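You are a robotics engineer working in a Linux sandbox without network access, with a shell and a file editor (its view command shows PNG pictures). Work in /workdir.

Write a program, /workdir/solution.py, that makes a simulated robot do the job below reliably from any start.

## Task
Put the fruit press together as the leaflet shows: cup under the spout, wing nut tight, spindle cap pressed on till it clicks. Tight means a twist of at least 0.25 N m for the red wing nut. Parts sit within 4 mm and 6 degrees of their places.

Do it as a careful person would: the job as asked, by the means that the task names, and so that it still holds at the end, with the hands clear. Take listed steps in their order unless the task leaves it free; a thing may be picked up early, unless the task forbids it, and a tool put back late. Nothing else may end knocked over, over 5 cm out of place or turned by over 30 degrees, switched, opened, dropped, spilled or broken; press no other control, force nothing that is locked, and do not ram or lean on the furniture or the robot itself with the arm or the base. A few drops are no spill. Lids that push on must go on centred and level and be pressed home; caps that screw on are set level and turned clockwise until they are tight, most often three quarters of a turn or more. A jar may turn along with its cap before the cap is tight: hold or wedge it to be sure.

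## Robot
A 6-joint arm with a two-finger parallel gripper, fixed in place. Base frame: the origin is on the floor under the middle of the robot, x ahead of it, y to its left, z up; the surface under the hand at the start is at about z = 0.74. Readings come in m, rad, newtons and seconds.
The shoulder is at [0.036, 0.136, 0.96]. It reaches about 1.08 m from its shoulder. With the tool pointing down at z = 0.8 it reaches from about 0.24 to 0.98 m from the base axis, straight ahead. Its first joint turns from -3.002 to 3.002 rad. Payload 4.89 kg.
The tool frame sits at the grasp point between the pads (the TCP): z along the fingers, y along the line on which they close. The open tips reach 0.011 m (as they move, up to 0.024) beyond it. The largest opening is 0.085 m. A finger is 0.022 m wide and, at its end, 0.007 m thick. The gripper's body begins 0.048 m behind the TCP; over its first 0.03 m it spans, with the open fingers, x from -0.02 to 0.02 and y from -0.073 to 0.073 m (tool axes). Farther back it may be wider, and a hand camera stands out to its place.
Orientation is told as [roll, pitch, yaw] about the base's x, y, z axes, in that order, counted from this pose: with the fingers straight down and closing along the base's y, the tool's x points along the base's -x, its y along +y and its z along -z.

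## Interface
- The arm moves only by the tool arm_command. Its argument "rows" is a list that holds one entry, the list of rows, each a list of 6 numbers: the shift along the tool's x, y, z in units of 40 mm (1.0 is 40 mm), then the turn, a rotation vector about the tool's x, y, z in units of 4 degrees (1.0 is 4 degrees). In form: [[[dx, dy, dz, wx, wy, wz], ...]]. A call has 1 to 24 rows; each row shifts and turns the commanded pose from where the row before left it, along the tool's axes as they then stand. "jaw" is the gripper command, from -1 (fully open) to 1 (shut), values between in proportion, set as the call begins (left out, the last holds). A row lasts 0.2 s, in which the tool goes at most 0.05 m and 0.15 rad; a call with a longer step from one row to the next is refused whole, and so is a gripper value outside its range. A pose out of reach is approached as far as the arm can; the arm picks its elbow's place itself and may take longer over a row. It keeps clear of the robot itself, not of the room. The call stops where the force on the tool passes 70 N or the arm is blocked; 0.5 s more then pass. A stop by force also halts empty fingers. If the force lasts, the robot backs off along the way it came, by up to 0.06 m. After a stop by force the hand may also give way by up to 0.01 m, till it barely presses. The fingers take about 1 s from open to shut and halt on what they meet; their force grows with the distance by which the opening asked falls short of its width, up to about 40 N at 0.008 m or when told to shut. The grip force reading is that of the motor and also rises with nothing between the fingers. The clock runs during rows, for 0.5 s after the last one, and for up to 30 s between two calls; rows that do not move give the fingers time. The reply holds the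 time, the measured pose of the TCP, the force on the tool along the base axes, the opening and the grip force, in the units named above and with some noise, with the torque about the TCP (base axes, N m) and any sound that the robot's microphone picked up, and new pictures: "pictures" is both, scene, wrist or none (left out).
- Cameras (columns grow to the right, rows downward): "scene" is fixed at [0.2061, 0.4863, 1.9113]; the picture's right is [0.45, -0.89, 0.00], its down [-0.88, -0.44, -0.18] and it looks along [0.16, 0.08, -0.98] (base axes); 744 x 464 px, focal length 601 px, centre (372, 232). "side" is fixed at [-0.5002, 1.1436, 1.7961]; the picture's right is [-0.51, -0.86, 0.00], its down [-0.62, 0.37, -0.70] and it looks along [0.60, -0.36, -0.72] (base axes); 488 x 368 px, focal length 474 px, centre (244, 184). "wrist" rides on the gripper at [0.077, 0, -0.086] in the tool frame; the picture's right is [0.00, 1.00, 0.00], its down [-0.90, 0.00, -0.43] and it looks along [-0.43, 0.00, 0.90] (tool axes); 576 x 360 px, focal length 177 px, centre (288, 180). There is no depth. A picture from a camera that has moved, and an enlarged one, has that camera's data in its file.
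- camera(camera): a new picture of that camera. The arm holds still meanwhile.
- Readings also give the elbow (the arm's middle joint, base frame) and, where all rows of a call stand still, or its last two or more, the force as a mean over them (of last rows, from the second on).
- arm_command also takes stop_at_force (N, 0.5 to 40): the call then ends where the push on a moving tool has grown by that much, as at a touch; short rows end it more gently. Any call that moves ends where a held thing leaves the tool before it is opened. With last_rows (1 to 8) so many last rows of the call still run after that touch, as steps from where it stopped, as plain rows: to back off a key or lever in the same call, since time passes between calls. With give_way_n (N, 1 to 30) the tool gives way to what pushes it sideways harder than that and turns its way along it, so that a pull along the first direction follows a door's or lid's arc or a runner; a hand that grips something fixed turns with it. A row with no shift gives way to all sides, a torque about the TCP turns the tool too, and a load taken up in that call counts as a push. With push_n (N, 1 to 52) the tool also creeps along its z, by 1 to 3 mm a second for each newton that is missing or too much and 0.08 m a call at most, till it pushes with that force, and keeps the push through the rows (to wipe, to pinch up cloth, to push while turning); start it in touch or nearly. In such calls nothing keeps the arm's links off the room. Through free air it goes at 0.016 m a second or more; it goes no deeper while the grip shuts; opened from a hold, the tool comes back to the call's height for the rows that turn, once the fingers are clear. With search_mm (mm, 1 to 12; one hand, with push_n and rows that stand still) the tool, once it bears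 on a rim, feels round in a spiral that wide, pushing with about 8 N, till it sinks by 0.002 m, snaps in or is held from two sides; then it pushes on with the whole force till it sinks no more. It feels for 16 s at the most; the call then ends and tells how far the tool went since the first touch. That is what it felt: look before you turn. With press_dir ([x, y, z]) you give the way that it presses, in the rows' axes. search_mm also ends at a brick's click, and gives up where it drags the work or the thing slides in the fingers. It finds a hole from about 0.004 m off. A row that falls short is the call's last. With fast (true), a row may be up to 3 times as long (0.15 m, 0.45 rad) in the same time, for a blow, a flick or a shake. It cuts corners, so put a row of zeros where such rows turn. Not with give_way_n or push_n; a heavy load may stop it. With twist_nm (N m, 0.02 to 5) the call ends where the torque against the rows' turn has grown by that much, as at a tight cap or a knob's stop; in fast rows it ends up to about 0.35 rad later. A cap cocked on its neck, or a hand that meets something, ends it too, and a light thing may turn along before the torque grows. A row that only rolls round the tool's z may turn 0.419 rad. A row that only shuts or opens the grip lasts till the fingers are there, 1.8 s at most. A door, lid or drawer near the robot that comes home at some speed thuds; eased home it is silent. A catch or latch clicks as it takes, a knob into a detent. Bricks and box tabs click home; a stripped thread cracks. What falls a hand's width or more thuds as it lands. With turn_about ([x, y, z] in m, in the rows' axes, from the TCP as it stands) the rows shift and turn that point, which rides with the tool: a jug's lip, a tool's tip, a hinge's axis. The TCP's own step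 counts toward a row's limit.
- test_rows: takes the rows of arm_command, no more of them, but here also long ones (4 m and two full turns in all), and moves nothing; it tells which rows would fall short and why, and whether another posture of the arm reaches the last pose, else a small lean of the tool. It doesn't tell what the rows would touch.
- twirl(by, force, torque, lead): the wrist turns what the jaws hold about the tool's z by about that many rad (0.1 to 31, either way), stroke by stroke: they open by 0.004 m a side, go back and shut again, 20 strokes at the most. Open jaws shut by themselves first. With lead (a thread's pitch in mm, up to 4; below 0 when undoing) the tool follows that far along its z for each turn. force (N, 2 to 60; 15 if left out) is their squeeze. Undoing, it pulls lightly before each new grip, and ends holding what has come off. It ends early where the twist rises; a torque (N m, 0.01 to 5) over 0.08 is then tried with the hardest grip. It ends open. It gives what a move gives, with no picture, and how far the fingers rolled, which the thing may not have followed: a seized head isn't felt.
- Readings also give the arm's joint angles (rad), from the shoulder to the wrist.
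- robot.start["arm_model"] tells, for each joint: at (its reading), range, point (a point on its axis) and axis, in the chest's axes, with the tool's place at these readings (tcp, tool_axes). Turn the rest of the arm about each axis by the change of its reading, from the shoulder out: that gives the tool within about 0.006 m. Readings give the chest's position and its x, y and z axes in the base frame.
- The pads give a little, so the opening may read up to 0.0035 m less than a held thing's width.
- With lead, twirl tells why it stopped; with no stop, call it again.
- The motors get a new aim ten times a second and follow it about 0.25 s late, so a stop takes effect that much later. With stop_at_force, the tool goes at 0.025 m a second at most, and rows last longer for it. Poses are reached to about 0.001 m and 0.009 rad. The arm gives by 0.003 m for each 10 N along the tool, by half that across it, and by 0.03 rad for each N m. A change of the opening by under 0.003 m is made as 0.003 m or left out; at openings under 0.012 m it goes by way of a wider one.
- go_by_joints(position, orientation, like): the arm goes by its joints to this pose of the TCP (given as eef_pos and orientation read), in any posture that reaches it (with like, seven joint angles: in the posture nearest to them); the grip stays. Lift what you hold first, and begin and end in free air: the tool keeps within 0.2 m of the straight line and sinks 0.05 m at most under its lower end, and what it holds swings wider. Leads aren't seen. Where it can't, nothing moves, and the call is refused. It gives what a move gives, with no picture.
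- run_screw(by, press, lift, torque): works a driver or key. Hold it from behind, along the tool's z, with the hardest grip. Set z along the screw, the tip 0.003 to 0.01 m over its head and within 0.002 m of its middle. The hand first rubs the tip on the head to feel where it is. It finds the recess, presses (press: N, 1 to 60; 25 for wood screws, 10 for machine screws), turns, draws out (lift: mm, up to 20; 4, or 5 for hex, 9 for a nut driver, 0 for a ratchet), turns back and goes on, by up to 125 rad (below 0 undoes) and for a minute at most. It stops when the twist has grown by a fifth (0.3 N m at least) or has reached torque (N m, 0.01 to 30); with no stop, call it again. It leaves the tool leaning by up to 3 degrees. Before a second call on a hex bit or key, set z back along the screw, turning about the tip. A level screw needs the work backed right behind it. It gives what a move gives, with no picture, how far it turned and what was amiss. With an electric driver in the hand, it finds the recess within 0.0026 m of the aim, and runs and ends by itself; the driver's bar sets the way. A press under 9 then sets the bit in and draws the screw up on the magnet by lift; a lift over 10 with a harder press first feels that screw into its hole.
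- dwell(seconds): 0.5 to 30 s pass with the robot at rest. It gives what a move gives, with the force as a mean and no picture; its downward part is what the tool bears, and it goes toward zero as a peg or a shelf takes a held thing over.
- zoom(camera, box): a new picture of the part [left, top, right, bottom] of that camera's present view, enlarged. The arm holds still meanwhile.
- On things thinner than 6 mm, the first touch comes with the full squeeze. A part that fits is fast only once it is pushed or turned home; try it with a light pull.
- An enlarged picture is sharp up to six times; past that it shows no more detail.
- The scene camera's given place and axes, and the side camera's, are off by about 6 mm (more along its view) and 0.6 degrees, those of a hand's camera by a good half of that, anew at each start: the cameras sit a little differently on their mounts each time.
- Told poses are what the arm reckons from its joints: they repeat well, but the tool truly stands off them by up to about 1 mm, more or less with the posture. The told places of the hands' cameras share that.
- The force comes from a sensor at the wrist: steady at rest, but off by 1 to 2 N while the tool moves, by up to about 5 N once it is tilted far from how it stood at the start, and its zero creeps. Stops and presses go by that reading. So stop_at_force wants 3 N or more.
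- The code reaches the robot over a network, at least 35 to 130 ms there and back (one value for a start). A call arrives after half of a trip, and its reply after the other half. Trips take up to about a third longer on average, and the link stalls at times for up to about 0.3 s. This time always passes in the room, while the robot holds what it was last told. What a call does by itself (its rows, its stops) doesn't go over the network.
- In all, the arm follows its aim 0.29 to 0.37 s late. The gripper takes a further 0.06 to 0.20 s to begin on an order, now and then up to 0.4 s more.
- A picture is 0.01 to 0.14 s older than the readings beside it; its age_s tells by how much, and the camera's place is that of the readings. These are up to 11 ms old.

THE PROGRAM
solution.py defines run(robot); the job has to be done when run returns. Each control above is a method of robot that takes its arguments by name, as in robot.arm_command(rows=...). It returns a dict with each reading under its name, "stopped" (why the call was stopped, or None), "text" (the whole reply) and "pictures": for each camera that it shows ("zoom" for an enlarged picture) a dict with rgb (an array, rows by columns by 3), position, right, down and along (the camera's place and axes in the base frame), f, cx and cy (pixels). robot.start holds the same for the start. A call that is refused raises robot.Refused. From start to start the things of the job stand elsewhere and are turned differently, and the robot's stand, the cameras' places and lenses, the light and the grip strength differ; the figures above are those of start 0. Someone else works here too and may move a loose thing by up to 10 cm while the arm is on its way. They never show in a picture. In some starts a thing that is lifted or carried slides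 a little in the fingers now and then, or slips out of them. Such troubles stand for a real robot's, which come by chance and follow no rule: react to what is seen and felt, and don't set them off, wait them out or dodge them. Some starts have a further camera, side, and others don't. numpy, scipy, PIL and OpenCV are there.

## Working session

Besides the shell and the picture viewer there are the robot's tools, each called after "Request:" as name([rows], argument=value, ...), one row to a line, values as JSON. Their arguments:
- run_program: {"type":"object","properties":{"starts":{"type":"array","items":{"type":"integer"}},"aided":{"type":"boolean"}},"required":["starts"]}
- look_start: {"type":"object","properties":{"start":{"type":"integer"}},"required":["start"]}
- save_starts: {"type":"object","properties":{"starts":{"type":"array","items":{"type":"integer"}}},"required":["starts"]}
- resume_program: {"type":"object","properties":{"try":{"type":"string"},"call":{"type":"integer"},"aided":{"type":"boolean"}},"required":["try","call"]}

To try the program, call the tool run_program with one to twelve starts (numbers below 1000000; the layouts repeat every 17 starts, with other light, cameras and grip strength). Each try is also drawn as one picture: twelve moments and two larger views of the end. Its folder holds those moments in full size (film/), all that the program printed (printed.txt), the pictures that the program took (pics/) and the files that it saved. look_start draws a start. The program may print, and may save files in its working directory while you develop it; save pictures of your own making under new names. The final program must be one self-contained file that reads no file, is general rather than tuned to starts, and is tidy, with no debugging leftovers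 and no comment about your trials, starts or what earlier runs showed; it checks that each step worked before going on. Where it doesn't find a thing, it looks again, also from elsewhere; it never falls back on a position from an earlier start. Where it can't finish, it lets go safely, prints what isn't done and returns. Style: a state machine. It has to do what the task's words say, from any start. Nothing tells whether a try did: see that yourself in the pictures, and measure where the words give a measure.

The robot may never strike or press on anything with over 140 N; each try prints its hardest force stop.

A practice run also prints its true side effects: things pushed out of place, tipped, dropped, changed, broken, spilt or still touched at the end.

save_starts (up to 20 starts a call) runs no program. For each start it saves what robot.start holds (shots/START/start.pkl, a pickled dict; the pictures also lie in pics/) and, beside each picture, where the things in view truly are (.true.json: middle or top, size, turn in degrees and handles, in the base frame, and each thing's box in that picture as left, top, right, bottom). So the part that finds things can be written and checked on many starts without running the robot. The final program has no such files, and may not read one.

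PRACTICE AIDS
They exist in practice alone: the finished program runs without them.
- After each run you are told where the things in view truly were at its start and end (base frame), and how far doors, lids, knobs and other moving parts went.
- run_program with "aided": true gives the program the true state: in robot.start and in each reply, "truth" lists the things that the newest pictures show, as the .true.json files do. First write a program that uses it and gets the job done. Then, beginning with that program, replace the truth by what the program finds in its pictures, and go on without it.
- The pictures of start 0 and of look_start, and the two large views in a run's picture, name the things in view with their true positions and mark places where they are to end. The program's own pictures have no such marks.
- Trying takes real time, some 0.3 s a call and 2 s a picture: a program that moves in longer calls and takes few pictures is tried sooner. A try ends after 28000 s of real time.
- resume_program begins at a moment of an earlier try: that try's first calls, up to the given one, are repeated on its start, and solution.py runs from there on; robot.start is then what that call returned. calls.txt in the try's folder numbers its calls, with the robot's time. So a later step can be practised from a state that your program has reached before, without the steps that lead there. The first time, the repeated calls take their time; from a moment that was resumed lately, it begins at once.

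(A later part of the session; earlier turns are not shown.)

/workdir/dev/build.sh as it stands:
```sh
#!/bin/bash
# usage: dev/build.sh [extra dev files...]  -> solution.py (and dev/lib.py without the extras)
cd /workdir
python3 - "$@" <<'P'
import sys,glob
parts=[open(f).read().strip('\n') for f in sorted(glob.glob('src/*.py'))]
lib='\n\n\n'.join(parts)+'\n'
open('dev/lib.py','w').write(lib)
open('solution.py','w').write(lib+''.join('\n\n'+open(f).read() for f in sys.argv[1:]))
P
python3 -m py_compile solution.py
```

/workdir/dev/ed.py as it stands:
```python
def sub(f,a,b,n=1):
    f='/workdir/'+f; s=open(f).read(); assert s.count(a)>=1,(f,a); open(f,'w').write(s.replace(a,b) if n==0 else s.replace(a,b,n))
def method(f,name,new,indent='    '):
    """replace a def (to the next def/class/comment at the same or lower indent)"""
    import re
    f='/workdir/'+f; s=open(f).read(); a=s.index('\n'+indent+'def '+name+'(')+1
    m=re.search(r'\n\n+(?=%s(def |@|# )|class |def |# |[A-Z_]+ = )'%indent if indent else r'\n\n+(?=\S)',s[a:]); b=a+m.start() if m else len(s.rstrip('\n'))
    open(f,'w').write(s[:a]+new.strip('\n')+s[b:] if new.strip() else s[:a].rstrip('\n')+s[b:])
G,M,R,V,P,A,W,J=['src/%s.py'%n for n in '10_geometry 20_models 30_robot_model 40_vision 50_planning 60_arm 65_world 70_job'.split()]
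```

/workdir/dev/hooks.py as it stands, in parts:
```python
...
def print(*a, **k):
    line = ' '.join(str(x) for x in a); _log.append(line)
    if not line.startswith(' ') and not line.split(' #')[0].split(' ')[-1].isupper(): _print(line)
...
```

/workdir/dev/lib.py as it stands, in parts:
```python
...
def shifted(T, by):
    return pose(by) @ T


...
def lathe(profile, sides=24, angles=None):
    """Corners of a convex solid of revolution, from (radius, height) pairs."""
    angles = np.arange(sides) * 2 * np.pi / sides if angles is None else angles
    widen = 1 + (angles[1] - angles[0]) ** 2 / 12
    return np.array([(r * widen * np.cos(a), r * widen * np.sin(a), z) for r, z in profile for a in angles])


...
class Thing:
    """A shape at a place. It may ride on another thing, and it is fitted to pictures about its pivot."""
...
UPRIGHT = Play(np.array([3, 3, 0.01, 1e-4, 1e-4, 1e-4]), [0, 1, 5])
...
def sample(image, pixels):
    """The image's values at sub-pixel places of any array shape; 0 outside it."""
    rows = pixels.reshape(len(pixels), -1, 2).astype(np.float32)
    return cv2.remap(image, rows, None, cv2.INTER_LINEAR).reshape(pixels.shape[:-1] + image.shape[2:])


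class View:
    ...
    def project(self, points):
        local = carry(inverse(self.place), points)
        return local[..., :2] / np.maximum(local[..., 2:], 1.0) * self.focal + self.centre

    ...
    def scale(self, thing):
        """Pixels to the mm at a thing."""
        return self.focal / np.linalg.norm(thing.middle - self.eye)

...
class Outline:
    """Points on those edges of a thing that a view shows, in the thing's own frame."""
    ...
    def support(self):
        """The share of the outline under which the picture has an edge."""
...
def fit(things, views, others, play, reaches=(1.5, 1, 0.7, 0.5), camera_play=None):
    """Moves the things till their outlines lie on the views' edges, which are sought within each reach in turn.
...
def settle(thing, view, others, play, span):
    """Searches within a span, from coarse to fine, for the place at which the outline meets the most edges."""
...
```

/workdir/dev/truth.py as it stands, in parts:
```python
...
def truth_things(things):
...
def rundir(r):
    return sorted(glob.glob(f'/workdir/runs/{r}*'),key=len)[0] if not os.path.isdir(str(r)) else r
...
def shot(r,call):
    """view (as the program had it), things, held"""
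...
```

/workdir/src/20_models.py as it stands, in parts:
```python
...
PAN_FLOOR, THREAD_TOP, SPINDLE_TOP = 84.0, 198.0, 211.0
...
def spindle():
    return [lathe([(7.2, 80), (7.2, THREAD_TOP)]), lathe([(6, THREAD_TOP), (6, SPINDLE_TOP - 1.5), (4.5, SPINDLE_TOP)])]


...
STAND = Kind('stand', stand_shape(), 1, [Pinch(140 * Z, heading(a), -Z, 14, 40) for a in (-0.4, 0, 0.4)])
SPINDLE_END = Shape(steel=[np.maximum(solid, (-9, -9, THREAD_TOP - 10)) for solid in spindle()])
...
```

```bash
cd /workdir && grep -n "board" -A0 runs/018_start43/log.txt | head -40; cat dev/p2.py; cat dev/c3.py
```

```text
1: SURVEY #0-5 cpu25.5 stand:0.57,0.23,0.21,0.17 rack:0.59,0.30,0.10,0.10 leaflet:0.56,0.32,0.32,0.30 pan:0.59,0.49,0.43,0.41 cage:0.51,0.51,0.38,0.33 cup:0.50,0.48,0.10,0.00 plate:0.72,0.71,0.20,0.17 wing nut:0.62,0.55,0.27,0.25 board:0.67,0.58,0.58,0.35 block:0.80,0.79,0.78,0.77 cap:0.63,0.61,0.53,0.40
2:stand 418 605 132; rack 642 433 -45; leaflet 437 822 35; pan 182 855 131; cage 124 653 -7; cup 371 393 0; plate 447 300 -0; wing nut 315 484 -47; board 610 169 2; board 715 518 -37; block 485 419 -40; block 713 243 -85; cap 258 442 -0 Tstand(-3.8 -14.2 0.0 1 t0)
--
41:board 1 CHOOSE #59-59 cpu0.1 pitch -0 tip [20.5  0.  34.3] roll 0.0/0.8
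--
43:board 1 APPROACH #59-62 cpu1.1 board:0.68,0.68,0.34,0.15 block:0.69 dboard[-4.8 -1.0 -0.0 | -0.0 -0.0 -0.8] dblock[2.4 -3.4 -0.0 | 0.0 0.0 -1.1] Tstand(0.9 0.9 -0.0 0 t0) Tcage(1.4 -0.1 0.0 0 t0) Tpan(0.9 -0.2 0.0 -0 t0)
44:board 1 AIM #62-64 cpu0.1 board:0.81 dboard[-0.0 0.2 0.0 | -0.0 -0.0 0.0] Tstand(0.9 0.9 -0.0 0 t0) Tcage(1.4 -0.1 0.0 0 t0) Tpan(0.9 -0.2 0.0 -0 t0)
--
47:board 1 GRASP #64-68 cpu0.0
--
49:board 1 CARRY #68-73 cpu0.6 stand:0.38 cage:0.49 dstand[-1.4 0.6 0.0 | 0.0 -0.0 -0.4] dcage[-0.0 0.2 -0.0 | -0.1 0.3 0.0] Tstand(1.3 -0.6 -0.0 -0 t0) Tcage(1.6 -0.0 0.0 0 t0) Tpan(1.3 -1.7 0.0 -1 t0)
50:board 1 ALIGN #73-75 cpu1.4 slide[0.2 0.1 2.2 | -0.1 0.3 0.1] Tstand(1.3 -0.6 -0.0 -0 t0) Tcage(1.6 -0.0 0.0 0 t0) Tpan(1.3 -1.7 0.0 -1 t0)
--
76:board 1 INSERT #75-102 cpu0.3 Tstand(1.3 -0.6 -0.0 -0 t0) Tcage(0.6 1.0 0.0 0 t0) Tpan(1.3 -0.7 0.0 -1 t0)
--
78:board 1 RELEASE #102-104 cpu0.0
--
80:board 1 CHECK #104-105 cpu1.6 board:0.68,0.68,0.67,0.67 dboard[2.9 -0.7 -0.2 | -0.1 -0.4 -0.7] Tstand(1.3 -0.6 -0.0 -0 t0) Tcage(0.6 1.0 0.0 0 t0) Tpan(1.3 -0.7 0.0 -1 t0)
81:board 2 CHOOSE #105-105 cpu0.1 pitch -0 tip [20.5  0.  34.3] roll 1.1/-1.4
--
83:board 2 APPROACH #105-108 cpu0.7 board:0.73,0.73,0.35,0.15 dboard[0.6 -1.6 -0.0 | -0.0 -0.0 -0.3] Tstand(1.3 -0.6 -0.0 -0 t0) Tcage(0.6 1.0 0.0 0 t0) Tpan(1.3 -0.7 0.0 -1 t0) Tboard(1.2 0.0 -0.0 -0 t0)
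84:board 2 AIM #108-110 cpu0.1 board:0.79 dboard[0.2 -0.1 0.0 | -0.0 -0.0 -0.0] Tstand(1.3 -0.6 -0.0 -0 t0) Tcage(0.6 1.0 0.0 0 t0) Tpan(1.3 -0.7 0.0 -1 t0) Tboard(1.3 -0.1 -0.0 -0 t0)
--
87:board 2 GRASP #110-114 cpu0.0
--
89:board 2 CARRY #114-118 cpu0.5 stand:0.54 cage:0.44 dstand[0.9 -0.7 0.0 | 0.0 -0.0 0.4] dcage[0.3 0.5 0.0 | 0.1 -0.2 0.1] Tstand(1.3 0.5 -0.0 0 t0) Tcage(1.1 0.7 0.0 0 t0) Tpan(1.3 0.5 0.0 -0 t0) Tboard(1.6 -1.0 1.0 -0 t0)
90:board 2 ALIGN #118-120 cpu1.7 slide[1.2 -0.1 0.8 | 0.1 -0.2 -0.0] Tstand(1.3 0.5 -0.0 0 t0) Tcage(1.1 0.7 0.0 0 t0) Tpan(1.3 0.5 0.0 -0 t0) Tboard(0.6 1.0 0.0 -0 t0)
--
98:board 2 INSERT #120-129 cpu0.1 Tstand(1.3 0.5 -0.0 0 t0) Tcage(0.1 0.7 0.0 0 t0) Tpan(1.3 0.5 0.0 -0 t0) Tboard(0.5 0.1 -0.2 -0 t0)
--
100:board 2 RELEASE #129-131 cpu0.0
--
102:board 2 CHECK #131-132 cpu1.6 board:0.65,0.64,0.64,0.63 dboard[2.7 0.9 -0.0 | -0.1 -0.0 -0.3] Tstand(1.3 0.5 -0.0 0 t0) Tcage(0.1 0.7 0.0 0 t0) Tpan(1.3 0.5 0.0 -0 t0) Tboard(1.2 -0.0 0.0 -0 t0)
from truth import *
from scipy.optimize import minimize
A=np.arange(72)*np.pi/36; D=np.c_[np.cos(A),np.sin(A),0*A]
def prof(v,c,z,rs):
    L=cv2.GaussianBlur(np.log(v.rgb+20),(0,0),.6)
    f=lambda r: sample(L,v.project(np.array([*c,z])+r[:,None,None]*D))
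    g=np.linalg.norm(f(rs+.15)-f(rs-.15),axis=2); return np.sqrt(g).mean(1)
for s in (43,44,46,47):
    r='018_start%d'%s; S=pickle.load(open(rundir(r)+'/views.pkl','rb'))
    for nm in ('board 1','block 1','plate','wing nut','cap'):
        cs=[c for c in sorted(S) if S[c]['name']==nm+' carry']
        if not cs: continue
        v,T,H=shot(r,cs[1]); st=[t for t in T if t.kind is STAND][0]; c0=st.place[:2,3]
        if v.focal/np.linalg.norm(carry(st.place,205*Z)-v.eye)<2: continue
        L=cv2.GaussianBlur(np.log(v.rgb+20),(0,0),.6)
        def sc(x,z):
            f=lambda r: sample(L,v.project(np.array([x[0],x[1],740+z])+r*D))
            return -np.sqrt(np.linalg.norm(f(x[2]+.2)-f(x[2]-.2),axis=1)).mean()
        G=[(c0[0]+a,c0[1]+b,rr) for a in np.arange(-2,2.1,.25) for b in np.arange(-2,2.1,.25) for rr in (7.8,8,8.2,8.4)]
        x=min(G,key=lambda x:sc(x,198)); x=minimize(sc,x,args=(198,),method='Nelder-Mead',options=dict(initial_simplex=np.array(x)+np.r_[[np.zeros(3)],.15*np.eye(3)])).x
        rs=np.arange(3.5,7.2,.05); p=prof(v,x[:2],740+211,rs); pk=[round(rs[i],2) for i in range(1,len(rs)-1) if p[i]>p[i-1] and p[i]>=p[i+1] and p[i]>np.median(p)*1.15]
        tr=[P for k,P in truth_things(v.d['truth']) if k is STAND][0]
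        print(s,nm,'r198 %.2f'%x[2],'sc %.2f'%-sc(x,198),'vs truth',x[:2]-tr[:2,3],'vs prog',x[:2]-c0,'peaks@211',[float(a) for a in pk])
from truth import *
j=job_at('018_start44',317)
cap=j.world.all_of(CAP)[0]; others=j.world.without(cap); step=STEPS[-1]
for lean in (15,30,45):
  for h in holds(CAP,{-np.radians(lean),np.radians(lean)}):
    T=cap.place@h.tool; p=posture(T)
    if p.stretch<811: print(lean,'stretch %.0f %.0f roll %.1f'%(p.stretch,posture(shifted(T,25*Z)).stretch,p.roll),'room table %.1f'%room(T,42,[]),'all %.1f'%room(T,42,others),'goal %.1f'%min(awkwardness(g@h.tool,25.5,19,others,-1.2) for g in j.goals(step)))
for r,cs in (('018_start42',(9,11,13,15)),('018_start42',(19,21,23,25))):
    Vs=[shot(r,c) for c in cs]; T=Vs[0][1]; st=[t for t in T if t.kind is STAND][0]; views=[v for v,_,_ in Vs]
    for v in views: v.place=camera_pose(v.pic)
    fit([st],views,T,ON_TABLE,(8,6,4)); c=fit([st],views,T,ON_TABLE,(6,5,4,3,2,1.5,1,.8),CAMERA_PLAY)
    print(c[:3,3],np.degrees(turn_of(c)),st.place[:2,3],[round(likeness(v,st,T),2) for v in views],[round(Outline(v,st,T).support(),2) for v in views],[round(colour_share(v,st,T),2) for v in views])
    c2=fit([st],views,T,ON_TABLE,(6,5,4,3,2,1.5,1,.8),CAMERA_PLAY); c=c@c2
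    print(c[:3,3],np.degrees(turn_of(c)),st.place[:2,3],[round(likeness(v,st,T),2) for v in views])
print([P[:2,3] for k,P in truth_things(views[0].d['truth']) if k is STAND])
grid([drawn(v,[st],[],1.5) for v in views],2,'/workdir/pics/m1.png')
```

```bash
cd /workdir && awk '/plate CHOOSE/,/plate CHECK/' runs/018_start45/log.txt | cut -c1-210 | head -70; awk '/pan CHOOSE/,/pan CHECK/' runs/018_start45/log.txt | cut -c1-210 | head -60
```

```text
plate CHOOSE #193-193 cpu0.3 pitch -0 tip [0.  0.  8.5] roll -0.2/0.4
   #194 t456.4 jaw=-0.17 z208.3 F [-0.1, -0.1, -0.4] M [0.03, -0.02, -0.02] w50.0/0N 
plate APPROACH #193-196 cpu0.6 plate:0.78,0.76,0.16,0.15 dplate[0.5 -0.3 -0.0 | -0.0 0.0 -0.0] Tstand(-1.6 1.9 -0.0 0 t0) Tcage(-1.9 1.8 -0.1 0 t0)
plate AIM #196-198 cpu0.2 plate:0.80 dplate[0.4 -0.5 0.0 | 0.0 -0.0 0.0] Tstand(-1.6 1.9 -0.0 0 t0) Tcage(-1.9 1.8 -0.1 0 t0)
   #200 t466.4 stop_at_force=4.00 z31.7 F [-0.1, 0.0, 0.3] M [0.01, -0.03, 0.01] w50.0/0N 
   #201 t468.8 jaw=0.47 z31.8 F [-0.1, 0.1, 0.5] M [-0.1, -0.05, 0.01] w30.4/41N 
plate GRASP #198-202 cpu0.0
   centre 0.36 [0.0 -0.0 0.0 | -0.0 0.0 -0.0]
plate CARRY #202-206 cpu0.7 stand:0.33 cage:0.40 dstand[0.7 1.4 0.0 | 0.0 0.0 -0.2] dcage[1.4 0.4 0.0 | 0.2 0.2 -0.0] Tstand(-1.6 0.4 -0.0 -0 t0) Tcage(-0.6 1.0 -0.1 0 t0)
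plate ALIGN #206-208 cpu1.8 slide[-0.0 -0.6 -0.8 | -0.0 -0.0 0.1] Tstand(-1.6 0.4 -0.0 -0 t0) Tcage(-0.6 1.0 -0.1 0 t0)
   #209 t485.0 stop_at_force=5.00 z225.9 F [0.5, 0.3, -2.4] M [-0.01, 0.0, 0.03] w30.4/42N stopped in row 18: touch STOP
   short 36.4 [0.0 0.0 0.0 | 0.0 0.0 0.0]
   #211 t488.2 stop_at_force=5.00 z228.5 F [1.5, -0.2, -1.8] M [0.04, -0.02, 0.01] w30.4/41N stopped in row 5: touch STOP
   short 39.0 [0.9 0.0 0.0 | 0.0 0.0 0.0]
   #213 t491.1 stop_at_force=5.00 z231.8 F [3.7, 0.0, -3.1] M [0.0, -0.06, 0.0] w30.4/41N stopped in row 3: touch STOP
   short 42.3 [-0.9 0.0 0.0 | 0.0 0.0 0.0]
   #215 t494.2 stop_at_force=5.00 z235.1 F [3.5, 0.6, -3.7] M [-0.02, -0.06, -0.01] w30.4/41N stopped in row 4: touch STOP
   short 45.6 [0.0 0.9 0.0 | 0.0 0.0 0.0]
   #217 t497.3 stop_at_force=5.00 z235.6 F [3.8, 0.9, -3.3] M [-0.02, -0.06, 0.03] w30.4/41N stopped in row 5: touch STOP
   short 46.1 [0.0 -0.9 0.0 | 0.0 0.0 0.0]
   #219 t502.3 stop_at_force=5.00 z221.2 F [0.9, -0.3, -2.3] M [0.0, -0.02, 0.03] w30.4/41N stopped in row 13: touch STOP
   short 31.7 [1.8 0.0 0.0 | 0.0 0.0 0.0]
   #221 t505.5 stop_at_force=5.00 z227.4 F [0.0, -0.2, -2.6] M [0.02, 0.0, 0.01] w30.4/41N stopped in row 4: touch STOP
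   short 37.9 [-1.8 0.0 0.0 | 0.0 0.0 0.0]
   #223 t508.6 stop_at_force=5.00 z230.1 F [0.9, -0.8, -2.0] M [0.05, -0.05, -0.02] w30.4/41N stopped in row 5: touch STOP
   short 40.6 [0.0 1.8 0.0 | 0.0 0.0 0.0]
   #225 t512.3 stop_at_force=5.00 z226.8 F [3.3, 1.0, -3.1] M [0.06, -0.02, 0.01] w30.4/41N stopped in row 7: touch STOP
   short 37.3 [0.0 -1.8 0.0 | 0.0 0.0 0.0]
plate INSERT #208-226 cpu0.2
   centre 0.52 [-1.8 -0.5 0.0 | -0.0 0.0 -0.0]
plate CARRY #226-230 cpu0.4 stand:0.34 cage:0.41 dstand[-1.8 0.2 0.0 | 0.0 0.0 -0.3] dcage[-0.2 0.3 0.0 | -0.0 0.0 0.0] Tstand(0.0 0.9 -0.0 -0 t0) Tcage(-0.5 1.3 -0.1 0 t0)
plate ALIGN #230-232 cpu1.7 slide[0.6 -0.1 0.1 | 0.1 -2.1 -0.1] Tstand(0.0 0.9 -0.0 -0 t0) Tcage(-0.5 1.3 -0.1 0 t0)
   #233 t526.9 stop_at_force=5.00 z214.9 F [0.1, 0.0, -2.3] M [-0.02, 0.01, 0.04] w30.4/41N 
   #235 t531.2 stop_at_force=5.00 z189.6 F [0.2, -0.3, -2.4] M [0.03, 0.02, 0.03] w30.4/42N stopped in row 17: touch STOP
   short 0.1 [0.0 0.0 0.0 | 0.0 0.0 0.0]
plate INSERT #232-235 cpu0.0 Tstand(0.0 0.9 -0.0 -0 t0) Tcage(-0.5 1.3 -0.1 0 t0)
   #236 t532.8 jaw=-0.17 z189.6 F [0.2, 0.0, 0.1] M [-0.02, 0.04, 0.02] w50.0/0N 
plate RELEASE #235-237 cpu0.0
   check 0.73 [0.6 0.0 0.0 | 0.1 -0.0 0.0]
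plate CHECK #237-238 cpu1.8 plate:0.77,0.76,0.76,0.76 dplate[0.6 0.0 0.0 | 0.1 -0.0 0.0] Tstand(0.0 0.9 -0.0 -0 t0) Tcage(-0.5 1.3 -0.1 0 t0)
pan CHOOSE #25-25 cpu0.4 pitch -0 tip [-23.45 -72.19   6.5 ] roll -1.8/2.3
   #26 t83.8 jaw=0.47 z270.5 F [0.4, -0.2, 0.1] M [0.03, 0.05, 0.02] w22.0/0N 
pan APPROACH #25-29 cpu1.0 pan:0.70,0.68,0.59,0.54 cage:0.42 dpan[7.5 -13.9 0.0 | 0.0 -0.0 0.3] dcage[11.0 -10.5 -0.0 | 0.0 -0.0 -0.0] Tstand(-1.5 0.9 -0.0 0 t0) Tpan(-1.8 1.5 -0.0 1 t0)
pan AIM #29-31 cpu0.2 pan:0.67 dpan[-0.4 0.1 0.0 | 0.0 0.0 -0.3] Tstand(-1.5 0.9 -0.0 0 t0) Tpan(-2.2 1.5 -0.0 0 t0)
   #33 t100.2 stop_at_force=4.00 z30.7 F [0.0, -0.6, -0.5] M [0.11, -0.03, 0.01] w22.0/0N 
   #34 t101.8 jaw=1.00 z30.4 F [0.0, 0.7, -0.2] M [-0.14, -0.05, -0.03] w3.2/37N 
pan GRASP #31-35 cpu0.0
   centre 0.51 [-0.4 0.9 0.0 | -0.0 -0.0 0.0]
pan CARRY #35-40 cpu0.4 stand:0.60 dstand[-0.7 1.3 -0.0 | -0.0 -0.0 0.0] Tstand(-0.4 0.1 -0.0 0 t0) Tpan(-0.4 0.8 1.0 0 t0)
pan ALIGN #40-42 cpu1.9 slide[0.6 -0.8 -0.3 | 0.1 -0.2 -0.6] Tstand(-0.4 0.1 -0.0 0 t0) Tpan(0.6 -0.2 1.0 0 t0)
   #43 t122.2 stop_at_force=5.00 z213.4 F [0.3, 0.1, -2.7] M [0.26, 0.02, 0.02] w3.2/38N 
   #45 t127.7 stop_at_force=5.00 z174.1 F [0.8, 0.0, -2.9] M [0.27, 0.08, 0.0] w3.2/37N 
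   #47 t133.3 stop_at_force=5.00 z137.5 F [0.7, 0.4, -3.2] M [0.21, 0.1, 0.0] w3.2/38N stopped in row 23: touch STOP
   short 27.9 [0.0 0.0 0.0 | 0.0 0.0 0.0]
   #49 t138.1 stop_at_force=5.00 z124.1 F [2.2, 0.4, -3.7] M [0.3, 0.07, 0.11] w3.2/37N stopped in row 13: touch STOP
   short 14.5 [0.9 0.0 0.0 | 0.0 0.0 0.0]
   #51 t141.7 stop_at_force=5.00 z123.1 F [4.1, 2.2, -4.3] M [0.33, 0.02, 0.3] w3.2/38N stopped in row 7: touch STOP
   short 13.5 [1.8 0.0 0.0 | 0.0 0.0 0.0]
   #53 t145.2 stop_at_force=5.00 z122.4 F [4.5, 1.5, -4.6] M [0.39, 0.05, 0.33] w3.2/37N stopped in row 6: touch STOP
   short 12.8 [0.0 0.0 0.0 | 0.0 0.0 0.0]
   #55 t148.5 stop_at_force=5.00 z123.7 F [4.5, 1.6, -4.6] M [0.43, 0.01, 0.36] w3.2/38N stopped in row 6: touch STOP
   short 14.1 [0.9 0.9 0.0 | 0.0 0.0 0.0]
   #57 t151.8 stop_at_force=5.00 z124.1 F [4.2, -0.2, -3.9] M [0.27, -0.01, 0.29] w3.2/37N stopped in row 5: touch STOP
   short 14.5 [0.9 -0.9 0.0 | 0.0 0.0 0.0]
   #59 t154.9 stop_at_force=5.00 z127.3 F [4.7, 2.3, -4.6] M [0.36, 0.07, 0.34] w3.2/38N stopped in row 5: touch STOP
   short 17.7 [0.9 0.0 0.0 | 0.0 0.0 1.0]
   #61 t158.1 stop_at_force=5.00 z129.0 F [6.0, 2.0, -2.3] M [0.32, 0.03, 0.4] w3.2/38N stopped in row 5: touch STOP
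   short 19.4 [0.9 0.0 0.0 | 0.0 0.0 -1.0]
   #63 t161.8 stop_at_force=5.00 z131.1 F [2.5, 0.3, -3.5] M [0.27, 0.01, 0.19] w2.7/38N stopped in row 5: touch STOP
   short 21.5 [2.7 0.0 0.0 | 0.0 0.0 0.0]
   #65 t167.6 stop_at_force=5.00 z110.6 F [0.5, -0.3, -2.6] M [0.23, 0.07, 0.04] w2.7/38N stopped in row 18: touch STOP
   short 1.0 [-0.9 0.0 0.0 | 0.0 0.0 0.0]
pan INSERT #42-65 cpu0.2 Tstand(-0.4 0.1 -0.0 0 t0) Tpan(0.7 -0.2 3.2 -0 t1)
   #66 t169.0 jaw=0.47 z110.7 F [0.3, 0.4, 0.4] M [0.0, 0.03, -0.01] w22.8/0N 
pan RELEASE #65-67 cpu0.0
   check 0.67 [-0.0 -0.1 -0.0 | 0.0 -0.1 -0.4]
pan CHECK #67-68 cpu1.5 pan:0.67,0.66,0.44,0.39 dpan[-0.0 -0.1 -0.0 | 0.0 -0.1 -0.4] Tstand(-0.4 0.1 -0.0 0 t0) Tpan(0.5 -0.1 -0.0 -0 t0)
```

```bash
cd /workdir && grep -H "slide\[" runs/01[678]*/log.txt | sed -E 's/runs\/([^\/]*)\/log.txt:([a-z 0-9]*) ALIGN.*slide(\[[^]]*\]).*/\1 \2 \3/' | awk '{s=$0; sub(/.*\[/,"",s); split(s,a," "); if (a[3]>2.5 || a[1]>2.5|| a[1]<-2.5) print}'; awk '/cap PRESS/{c++} /cap RELEASE/{p=1} p&&c<1' runs/018_start45/log.txt | cut -c1-200;  awk '/cap PRESS/{c++} /cap RELEASE/{p=1} p&&c<1' runs/018_start46/log.txt | cut -c1-200
```

```text
016_start14 stave 1 [-4.1 -0.0 5.0 | -0.0 2.0 0.0]
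016_start15 stave 2 [-0.1 0.0 6.0 | 0.0 0.2 -0.0]
016_start15 stave 9 [-8.0 0.0 14.4 | 0.0 2.8 -0.0]
016_start15 stave 9 [-2.4 -0.0 3.4 | -0.0 0.6 0.0]
016_start15 stave 9 [-5.5 0.0 3.5 | 0.0 1.8 -0.0]
016_start15 stave 9 [-2.7 0.0 2.6 | 0.0 0.8 -0.0]
016_start15 stave 9 [-7.5 0.0 4.9 | 0.0 2.7 0.0]
016_start16 cup [-1.7 0.2 3.5 | 0.2 -0.7 -0.0]
016_start16 cage [0.2 0.2 2.7 | 0.1 -0.4 -0.1]
016_start16 stave 4 [-0.9 -0.0 2.6 | -0.0 -0.4 0.0]
016_start16 stave 10 [-2.2 0.0 3.7 | 0.0 0.0 -0.0]
016_start16 stave 9 [-1.1 0.0 4.5 | 0.0 -0.2 -0.0]
016_start16 stave 7 [-0.7 -0.0 2.9 | -0.0 -0.2 0.0]
016_start16 stave 8 [-1.8 0.0 4.0 | 0.0 -0.0 -0.0]
016_start16 stave 8 [-3.7 -0.0 5.5 | -0.0 -2.1 0.0]
016_start3 pan [2.7 -0.3 2.5 | -0.5 -2.8 0.1]
017_start1 board 2 [-0.1 0.1 2.6 | -0.1 0.1 -0.5]
017_start6 cage [-0.1 -0.7 5.2 | -3.3 -0.1 0.1]
017_start9 stave 5 [0.4 -0.0 2.7 | -0.0 -0.3 0.0]
017_start9 stave 2 [-0.1 0.0 3.2 | 0.0 0.1 -0.0]
018_start43 block 1 [-0.8 -0.0 3.2 | -0.0 -2.9 0.0]
cap RELEASE #396-398 cpu0.0
   #401 t992.0 jaw=1.00 z268.5 F [0.2, 0.3, -0.2] M [-0.05, 0.05, 0.02] w0.0/34N 
   #402 t995.4 stop_at_force=3.50 z241.6 F [0.3, 0.3, 1.1] M [-0.05, 0.02, 0.02] w0.0/34N stopped in row 14: touch STOP
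   #403 t997.4 push_n=15.00 z241.3 F [-0.9, -1.2, 13.8] M [-0.1, 0.07, 0.02] w0.0/32N 
   #405 t1000.5 push_n=25.00 z241.1 F [-2.0, -2.6, 24.7] M [-0.15, 0.11, 0.03] w0.0/32N 
   #407 t1003.7 push_n=35.00 z240.2 F [-3.1, -3.8, 34.2] M [-0.11, 0.12, 0.05] w0.0/32N heard: snap 
cap RELEASE #328-330 cpu0.0
   #333 t811.4 jaw=1.00 z266.2 F [0.3, 0.7, -0.4] M [-0.11, 0.07, 0.0] w0.0/22N 
   #334 t814.7 stop_at_force=3.50 z241.6 F [0.6, 0.9, 0.2] M [-0.12, 0.07, 0.02] w0.0/16N stopped in row 13: touch STOP
   #335 t816.7 push_n=15.00 z241.2 F [-1.2, -1.2, 14.9] M [-0.17, 0.1, 0.02] w0.0/16N 
   #337 t819.9 push_n=25.00 z240.2 F [-2.5, -3.5, 24.1] M [-0.1, 0.16, 0.02] w0.0/16N heard: snap 
   #340 t824.8 jaw=0.02 z258.7 F [0.5, 1.0, -0.3] M [-0.16, 0.08, 0.0] w41.6/0N 
```

```bash
cd /workdir/dev && cat > _e.py <<'E'
from ed import *
sub(M,"    return [lathe([(7.2, 80), (7.2, THREAD_TOP)]), lathe([(6, THREAD_TOP), (6, SPINDLE_TOP - 1.5), (4.5, SPINDLE_TOP)])]",
"    return [lathe([(8, 80), (8, THREAD_TOP)]), lathe([(6, THREAD_TOP), (6, SPINDLE_TOP - 1.3), (4.7, SPINDLE_TOP)])]")
E
python3 _e.py && ./build.sh && cat > p3.py <<'E'
from truth import *
from scipy.optimize import minimize
A=np.arange(72)*np.pi/36; D=np.c_[np.cos(A),np.sin(A),0*A]
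E=[];ims=[]
for s in (43,44,45,46,47):
    r='018_start%d'%s; S=pickle.load(open(rundir(r)+'/views.pkl','rb'))
    for nm in ('pan','board 1','board 2','block 1','block 2','plate','wing nut','cap'):
        cs=[c for c in sorted(S) if S[c]['name']==nm+' carry']
        if not cs: continue
        out='%d %-8s'%(s,nm)
        for c in [cs[1],[c for c in sorted(S) if S[c]['name']==nm+' align'][0]]:
            v,T,H=shot(r,c); st=[t for t in T if t.kind is STAND][0]; c0=st.place[:2,3]
            if c!=cs[1]: H=[H[0]]
            v.screens+=H
            riders=[t for t in T if t is not st and t.place[2,3]>800]
            tr=[P for k,P in truth_things(v.d['truth']) if k is STAND][0]
            res=[]
            for off in ((0,0),(1.5,0),(-1,1.2),(-1,-1.2)):
                end=Thing(SPINDLE_END,shifted(st.place,(*off,0))); settle(end,v,riders,UPRIGHT,3); fit([end],[v],riders,UPRIGHT); o=Outline(v,end,riders)
                res.append([*(end.place[:2,3]-tr[:2,3]),o.support(),o.seen])
            res=np.array(res); out+=' | sc%.1f fit %s sup %.2f seen %.2f spread %.1f'%(v.scale(end),res[0,:2].round(1),res[0,2],res[0,3],np.ptp(res[:,:2],axis=0).max())
            if c==cs[1]:
                L=cv2.GaussianBlur(np.log(v.rgb+20),(0,0),.6)
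                def sc(x,z=198):
                    f=lambda r: sample(L,v.project(np.array([x[0],x[1],740+z])+r*D))
                    return -np.sqrt(np.linalg.norm(f(8.2)-f(7.8),axis=1)).mean()
                x=min([(c0[0]+a,c0[1]+b) for a in np.arange(-2.5,2.6,.2) for b in np.arange(-2.5,2.6,.2)],key=sc); out+=' circ %s'%(np.array(x)-tr[:2,3]).round(1)
        print(out)
E
python3 p3.py
```

```text
43 pan      | sc2.9 fit [1.2 0.1] sup 0.55 seen 1.00 spread 0.2 circ [1.8 0.3] | sc1.0 fit [1.1 0.2] sup 0.00 seen 0.00 spread 2.5
43 board 1  | sc2.9 fit [1.4 0.1] sup 0.83 seen 1.00 spread 0.0 circ [1.4 0.1] | sc2.5 fit [1.2 0.3] sup 0.53 seen 1.00 spread 0.1
43 board 2  | sc2.6 fit [1.3 0.7] sup 0.75 seen 1.00 spread 0.0 circ [1.2 0.6] | sc2.5 fit [1.5 0.3] sup 0.50 seen 1.00 spread 0.1
43 block 1  | sc2.9 fit [1.4 0.2] sup 0.75 seen 1.00 spread 0.0 circ [1.3 0.1] | sc1.8 fit [1.2 0.3] sup 0.45 seen 0.83 spread 0.7
43 block 2  | sc2.8 fit [1.4 0. ] sup 0.79 seen 1.00 spread 0.0 circ [ 1.5 -0.1] | sc1.8 fit [1.  0.3] sup 0.47 seen 0.84 spread 0.1
43 plate    | sc4.2 fit [1.1 0.5] sup 0.82 seen 1.00 spread 0.0 circ [1.1 0.5] | sc2.4 fit [0.2 1.4] sup 0.00 seen 0.00 spread 2.5
43 wing nut | sc3.3 fit [ 1.1 -0.1] sup 0.85 seen 1.00 spread 0.0 circ [ 1.  -0.1] | sc2.0 fit [0.1 0.6] sup 0.00 seen 0.00 spread 2.5
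43 cap      | sc3.5 fit [1.1 0.3] sup 0.90 seen 0.79 spread 0.0 circ [1.2 0.5] | sc3.1 fit [ 0.7 -0.6] sup 0.48 seen 0.30 spread 0.5
44 pan      | sc3.0 fit [-0.1 -0.8] sup 0.60 seen 1.00 spread 0.1 circ [ 0.2 -1.2] | sc1.2 fit [-0.3 -0.7] sup 0.00 seen 0.00 spread 2.5
44 board 1  | sc2.9 fit [-0.  -0.7] sup 0.80 seen 1.00 spread 0.0 circ [-0.1 -0.7] | sc2.5 fit [ 0.8 -0.6] sup 0.63 seen 1.00 spread 0.1
44 board 2  | sc2.9 fit [-0.1 -0.7] sup 0.68 seen 1.00 spread 0.1 circ [ 0.1 -0.8] | sc2.2 fit [-0.  -0.9] sup 0.00 seen 0.00 spread 2.5
44 block 1  | sc2.9 fit [-0.1 -0.8] sup 0.88 seen 1.00 spread 0.0 circ [-0.1 -1. ] | sc1.8 fit [ 0.3 -1.3] sup 0.45 seen 0.81 spread 0.5
44 block 2  | sc2.9 fit [-0.  -0.8] sup 0.86 seen 1.00 spread 0.0 circ [-0.1 -0.9] | sc1.8 fit [ 0.2 -0.7] sup 0.48 seen 0.78 spread 0.2
44 plate    | sc2.9 fit [-0.1 -0.9] sup 0.70 seen 1.00 spread 0.0 circ [ 0.  -0.9] | sc2.3 fit [-0.1 -1. ] sup 0.00 seen 0.00 spread 2.5
44 wing nut | sc3.3 fit [ 0.3 -0.6] sup 0.82 seen 1.00 spread 0.0 circ [ 0.3 -0.7] | sc2.0 fit [ 1.4 -1. ] sup 0.00 seen 0.00 spread 2.5
45 pan      | sc2.9 fit [-0.5  0. ] sup 0.63 seen 1.00 spread 0.0 circ [-0.5 -0.4] | sc1.1 fit [-0.4  0.1] sup 0.00 seen 0.00 spread 2.5
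45 board 1  | sc2.9 fit [-0.1  0.4] sup 0.65 seen 1.00 spread 0.1 circ [-0.1  0.4] | sc2.1 fit [1.  0.1] sup 0.00 seen 0.00 spread 2.5
45 board 2  | sc1.0 fit [-1.1  1.8] sup 0.35 seen 1.00 spread 0.9 circ [-2.   2.8] | sc2.1 fit [-1.7  1.7] sup 0.00 seen 0.00 spread 2.5
45 block 1  | sc1.0 fit [-0.9  2. ] sup 0.47 seen 1.00 spread 0.4 circ [-2.5  2.6] | sc1.8 fit [1.7 2.1] sup 0.60 seen 0.32 spread 1.3
45 block 2  | sc1.0 fit [-1.  2.] sup 0.44 seen 1.00 spread 0.7 circ [-1.9  2. ] | sc1.8 fit [0.4 0.9] sup 0.41 seen 0.53 spread 3.6
45 plate    | sc2.9 fit [-0.1  0.8] sup 0.72 seen 1.00 spread 0.0 circ [-0.1  0.9] | sc2.4 fit [-1.6  0.4] sup 0.00 seen 0.00 spread 2.5
45 wing nut | sc1.0 fit [-1.2  0.8] sup 0.39 seen 1.00 spread 0.6 circ [-2.1  2.6] | sc1.9 fit [-1.6  1.7] sup 0.00 seen 0.00 spread 2.5
45 cap      | sc1.0 fit [-1.2  2.1] sup 0.44 seen 0.77 spread 1.8 circ [-1.7  2.9] | sc3.2 fit [-1.   0.7] sup 0.75 seen 0.10 spread 2.0
46 pan      | sc3.2 fit [-1.2  0.1] sup 0.60 seen 1.00 spread 0.1 circ [-1.5  0.4] | sc1.1 fit [-1.   0.1] sup 0.00 seen 0.00 spread 2.5
46 board 1  | sc2.9 fit [-1.3  0. ] sup 0.82 seen 1.00 spread 0.0 circ [-1.4  0. ] | sc2.3 fit [-0.8  0. ] sup 0.54 seen 1.00 spread 0.1
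46 board 2  | sc3.0 fit [-1.4  0. ] sup 0.58 seen 1.00 spread 0.2 circ [-0.9 -0.3] | sc1.8 fit [-1.6  0. ] sup 0.00 seen 0.00 spread 2.5
46 block 1  | sc2.9 fit [-1.5  0.1] sup 0.84 seen 1.00 spread 0.0 circ [-1.6  0.1] | sc1.6 fit [-0.7 -0.1] sup 0.51 seen 0.84 spread 0.3
46 block 2  | sc3.0 fit [-1.4 -0.1] sup 0.71 seen 1.00 spread 0.1 circ [-1.9 -0.4] | sc1.8 fit [1.  0.5] sup 0.43 seen 0.47 spread 0.4
46 plate    | sc3.5 fit [-1.2  0.1] sup 0.81 seen 1.00 spread 0.0 circ [-1.2  0. ] | sc2.4 fit [-0.1 -0.5] sup 0.00 seen 0.00 spread 2.5
46 wing nut | sc3.3 fit [-1.3  0.1] sup 0.89 seen 1.00 spread 0.0 circ [-1.3  0.1] | sc1.8 fit [-1.4  0.2] sup 0.00 seen 0.00 spread 2.5
46 cap      | sc3.2 fit [-1.1  0.2] sup 0.87 seen 0.85 spread 0.0 circ [-1.1  0.3] | sc3.1 fit [-1.3  0.4] sup 0.58 seen 0.37 spread 0.1
47 pan      | sc2.6 fit [-2.4  0.4] sup 0.56 seen 1.00 spread 0.1 circ [-2.9  0.2] | sc1.1 fit [-2.2  0.5] sup 0.00 seen 0.00 spread 2.5
47 board 1  | sc2.9 fit [-2.2  1. ] sup 0.64 seen 1.00 spread 0.1 circ [-2.4  0.8] | sc2.6 fit [-1.9  0.5] sup 0.45 seen 1.00 spread 0.3
47 board 2  | sc1.0 fit [-2.7  1.3] sup 0.36 seen 1.00 spread 0.4 circ [-3.   1.2] | sc2.3 fit [-1.7  0.5] sup 0.00 seen 0.00 spread 2.5
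47 block 1  | sc2.9 fit [-2.5  0.8] sup 0.65 seen 1.00 spread 0.0 circ [-3.7 -0.9] | sc1.9 fit [-2.8  1.9] sup 0.39 seen 0.26 spread 1.6
47 block 2  | sc2.9 fit [-3.4  0.1] sup 0.45 seen 1.00 spread 1.3 circ [-3.  -0.2] | sc2.0 fit [-0.5  2.8] sup 0.29 seen 0.33 spread 1.2
47 plate    | sc1.0 fit [-1.6  1. ] sup 0.35 seen 1.00 spread 0.3 circ [-3.   0.3] | sc2.5 fit [-1.9  1. ] sup 0.00 seen 0.00 spread 2.5
47 wing nut | sc3.3 fit [-2.1  0.9] sup 0.86 seen 1.00 spread 0.0 circ [-2.2  0.8] | sc2.0 fit [-3.3  0.7] sup 0.00 seen 0.00 spread 2.5
47 cap      | sc3.1 fit [-2.1  0.8] sup 0.84 seen 0.81 spread 0.0 circ [-2.4  0.3] | sc3.4 fit [-1.8  0.8] sup 0.62 seen 0.32 spread 0.1
```

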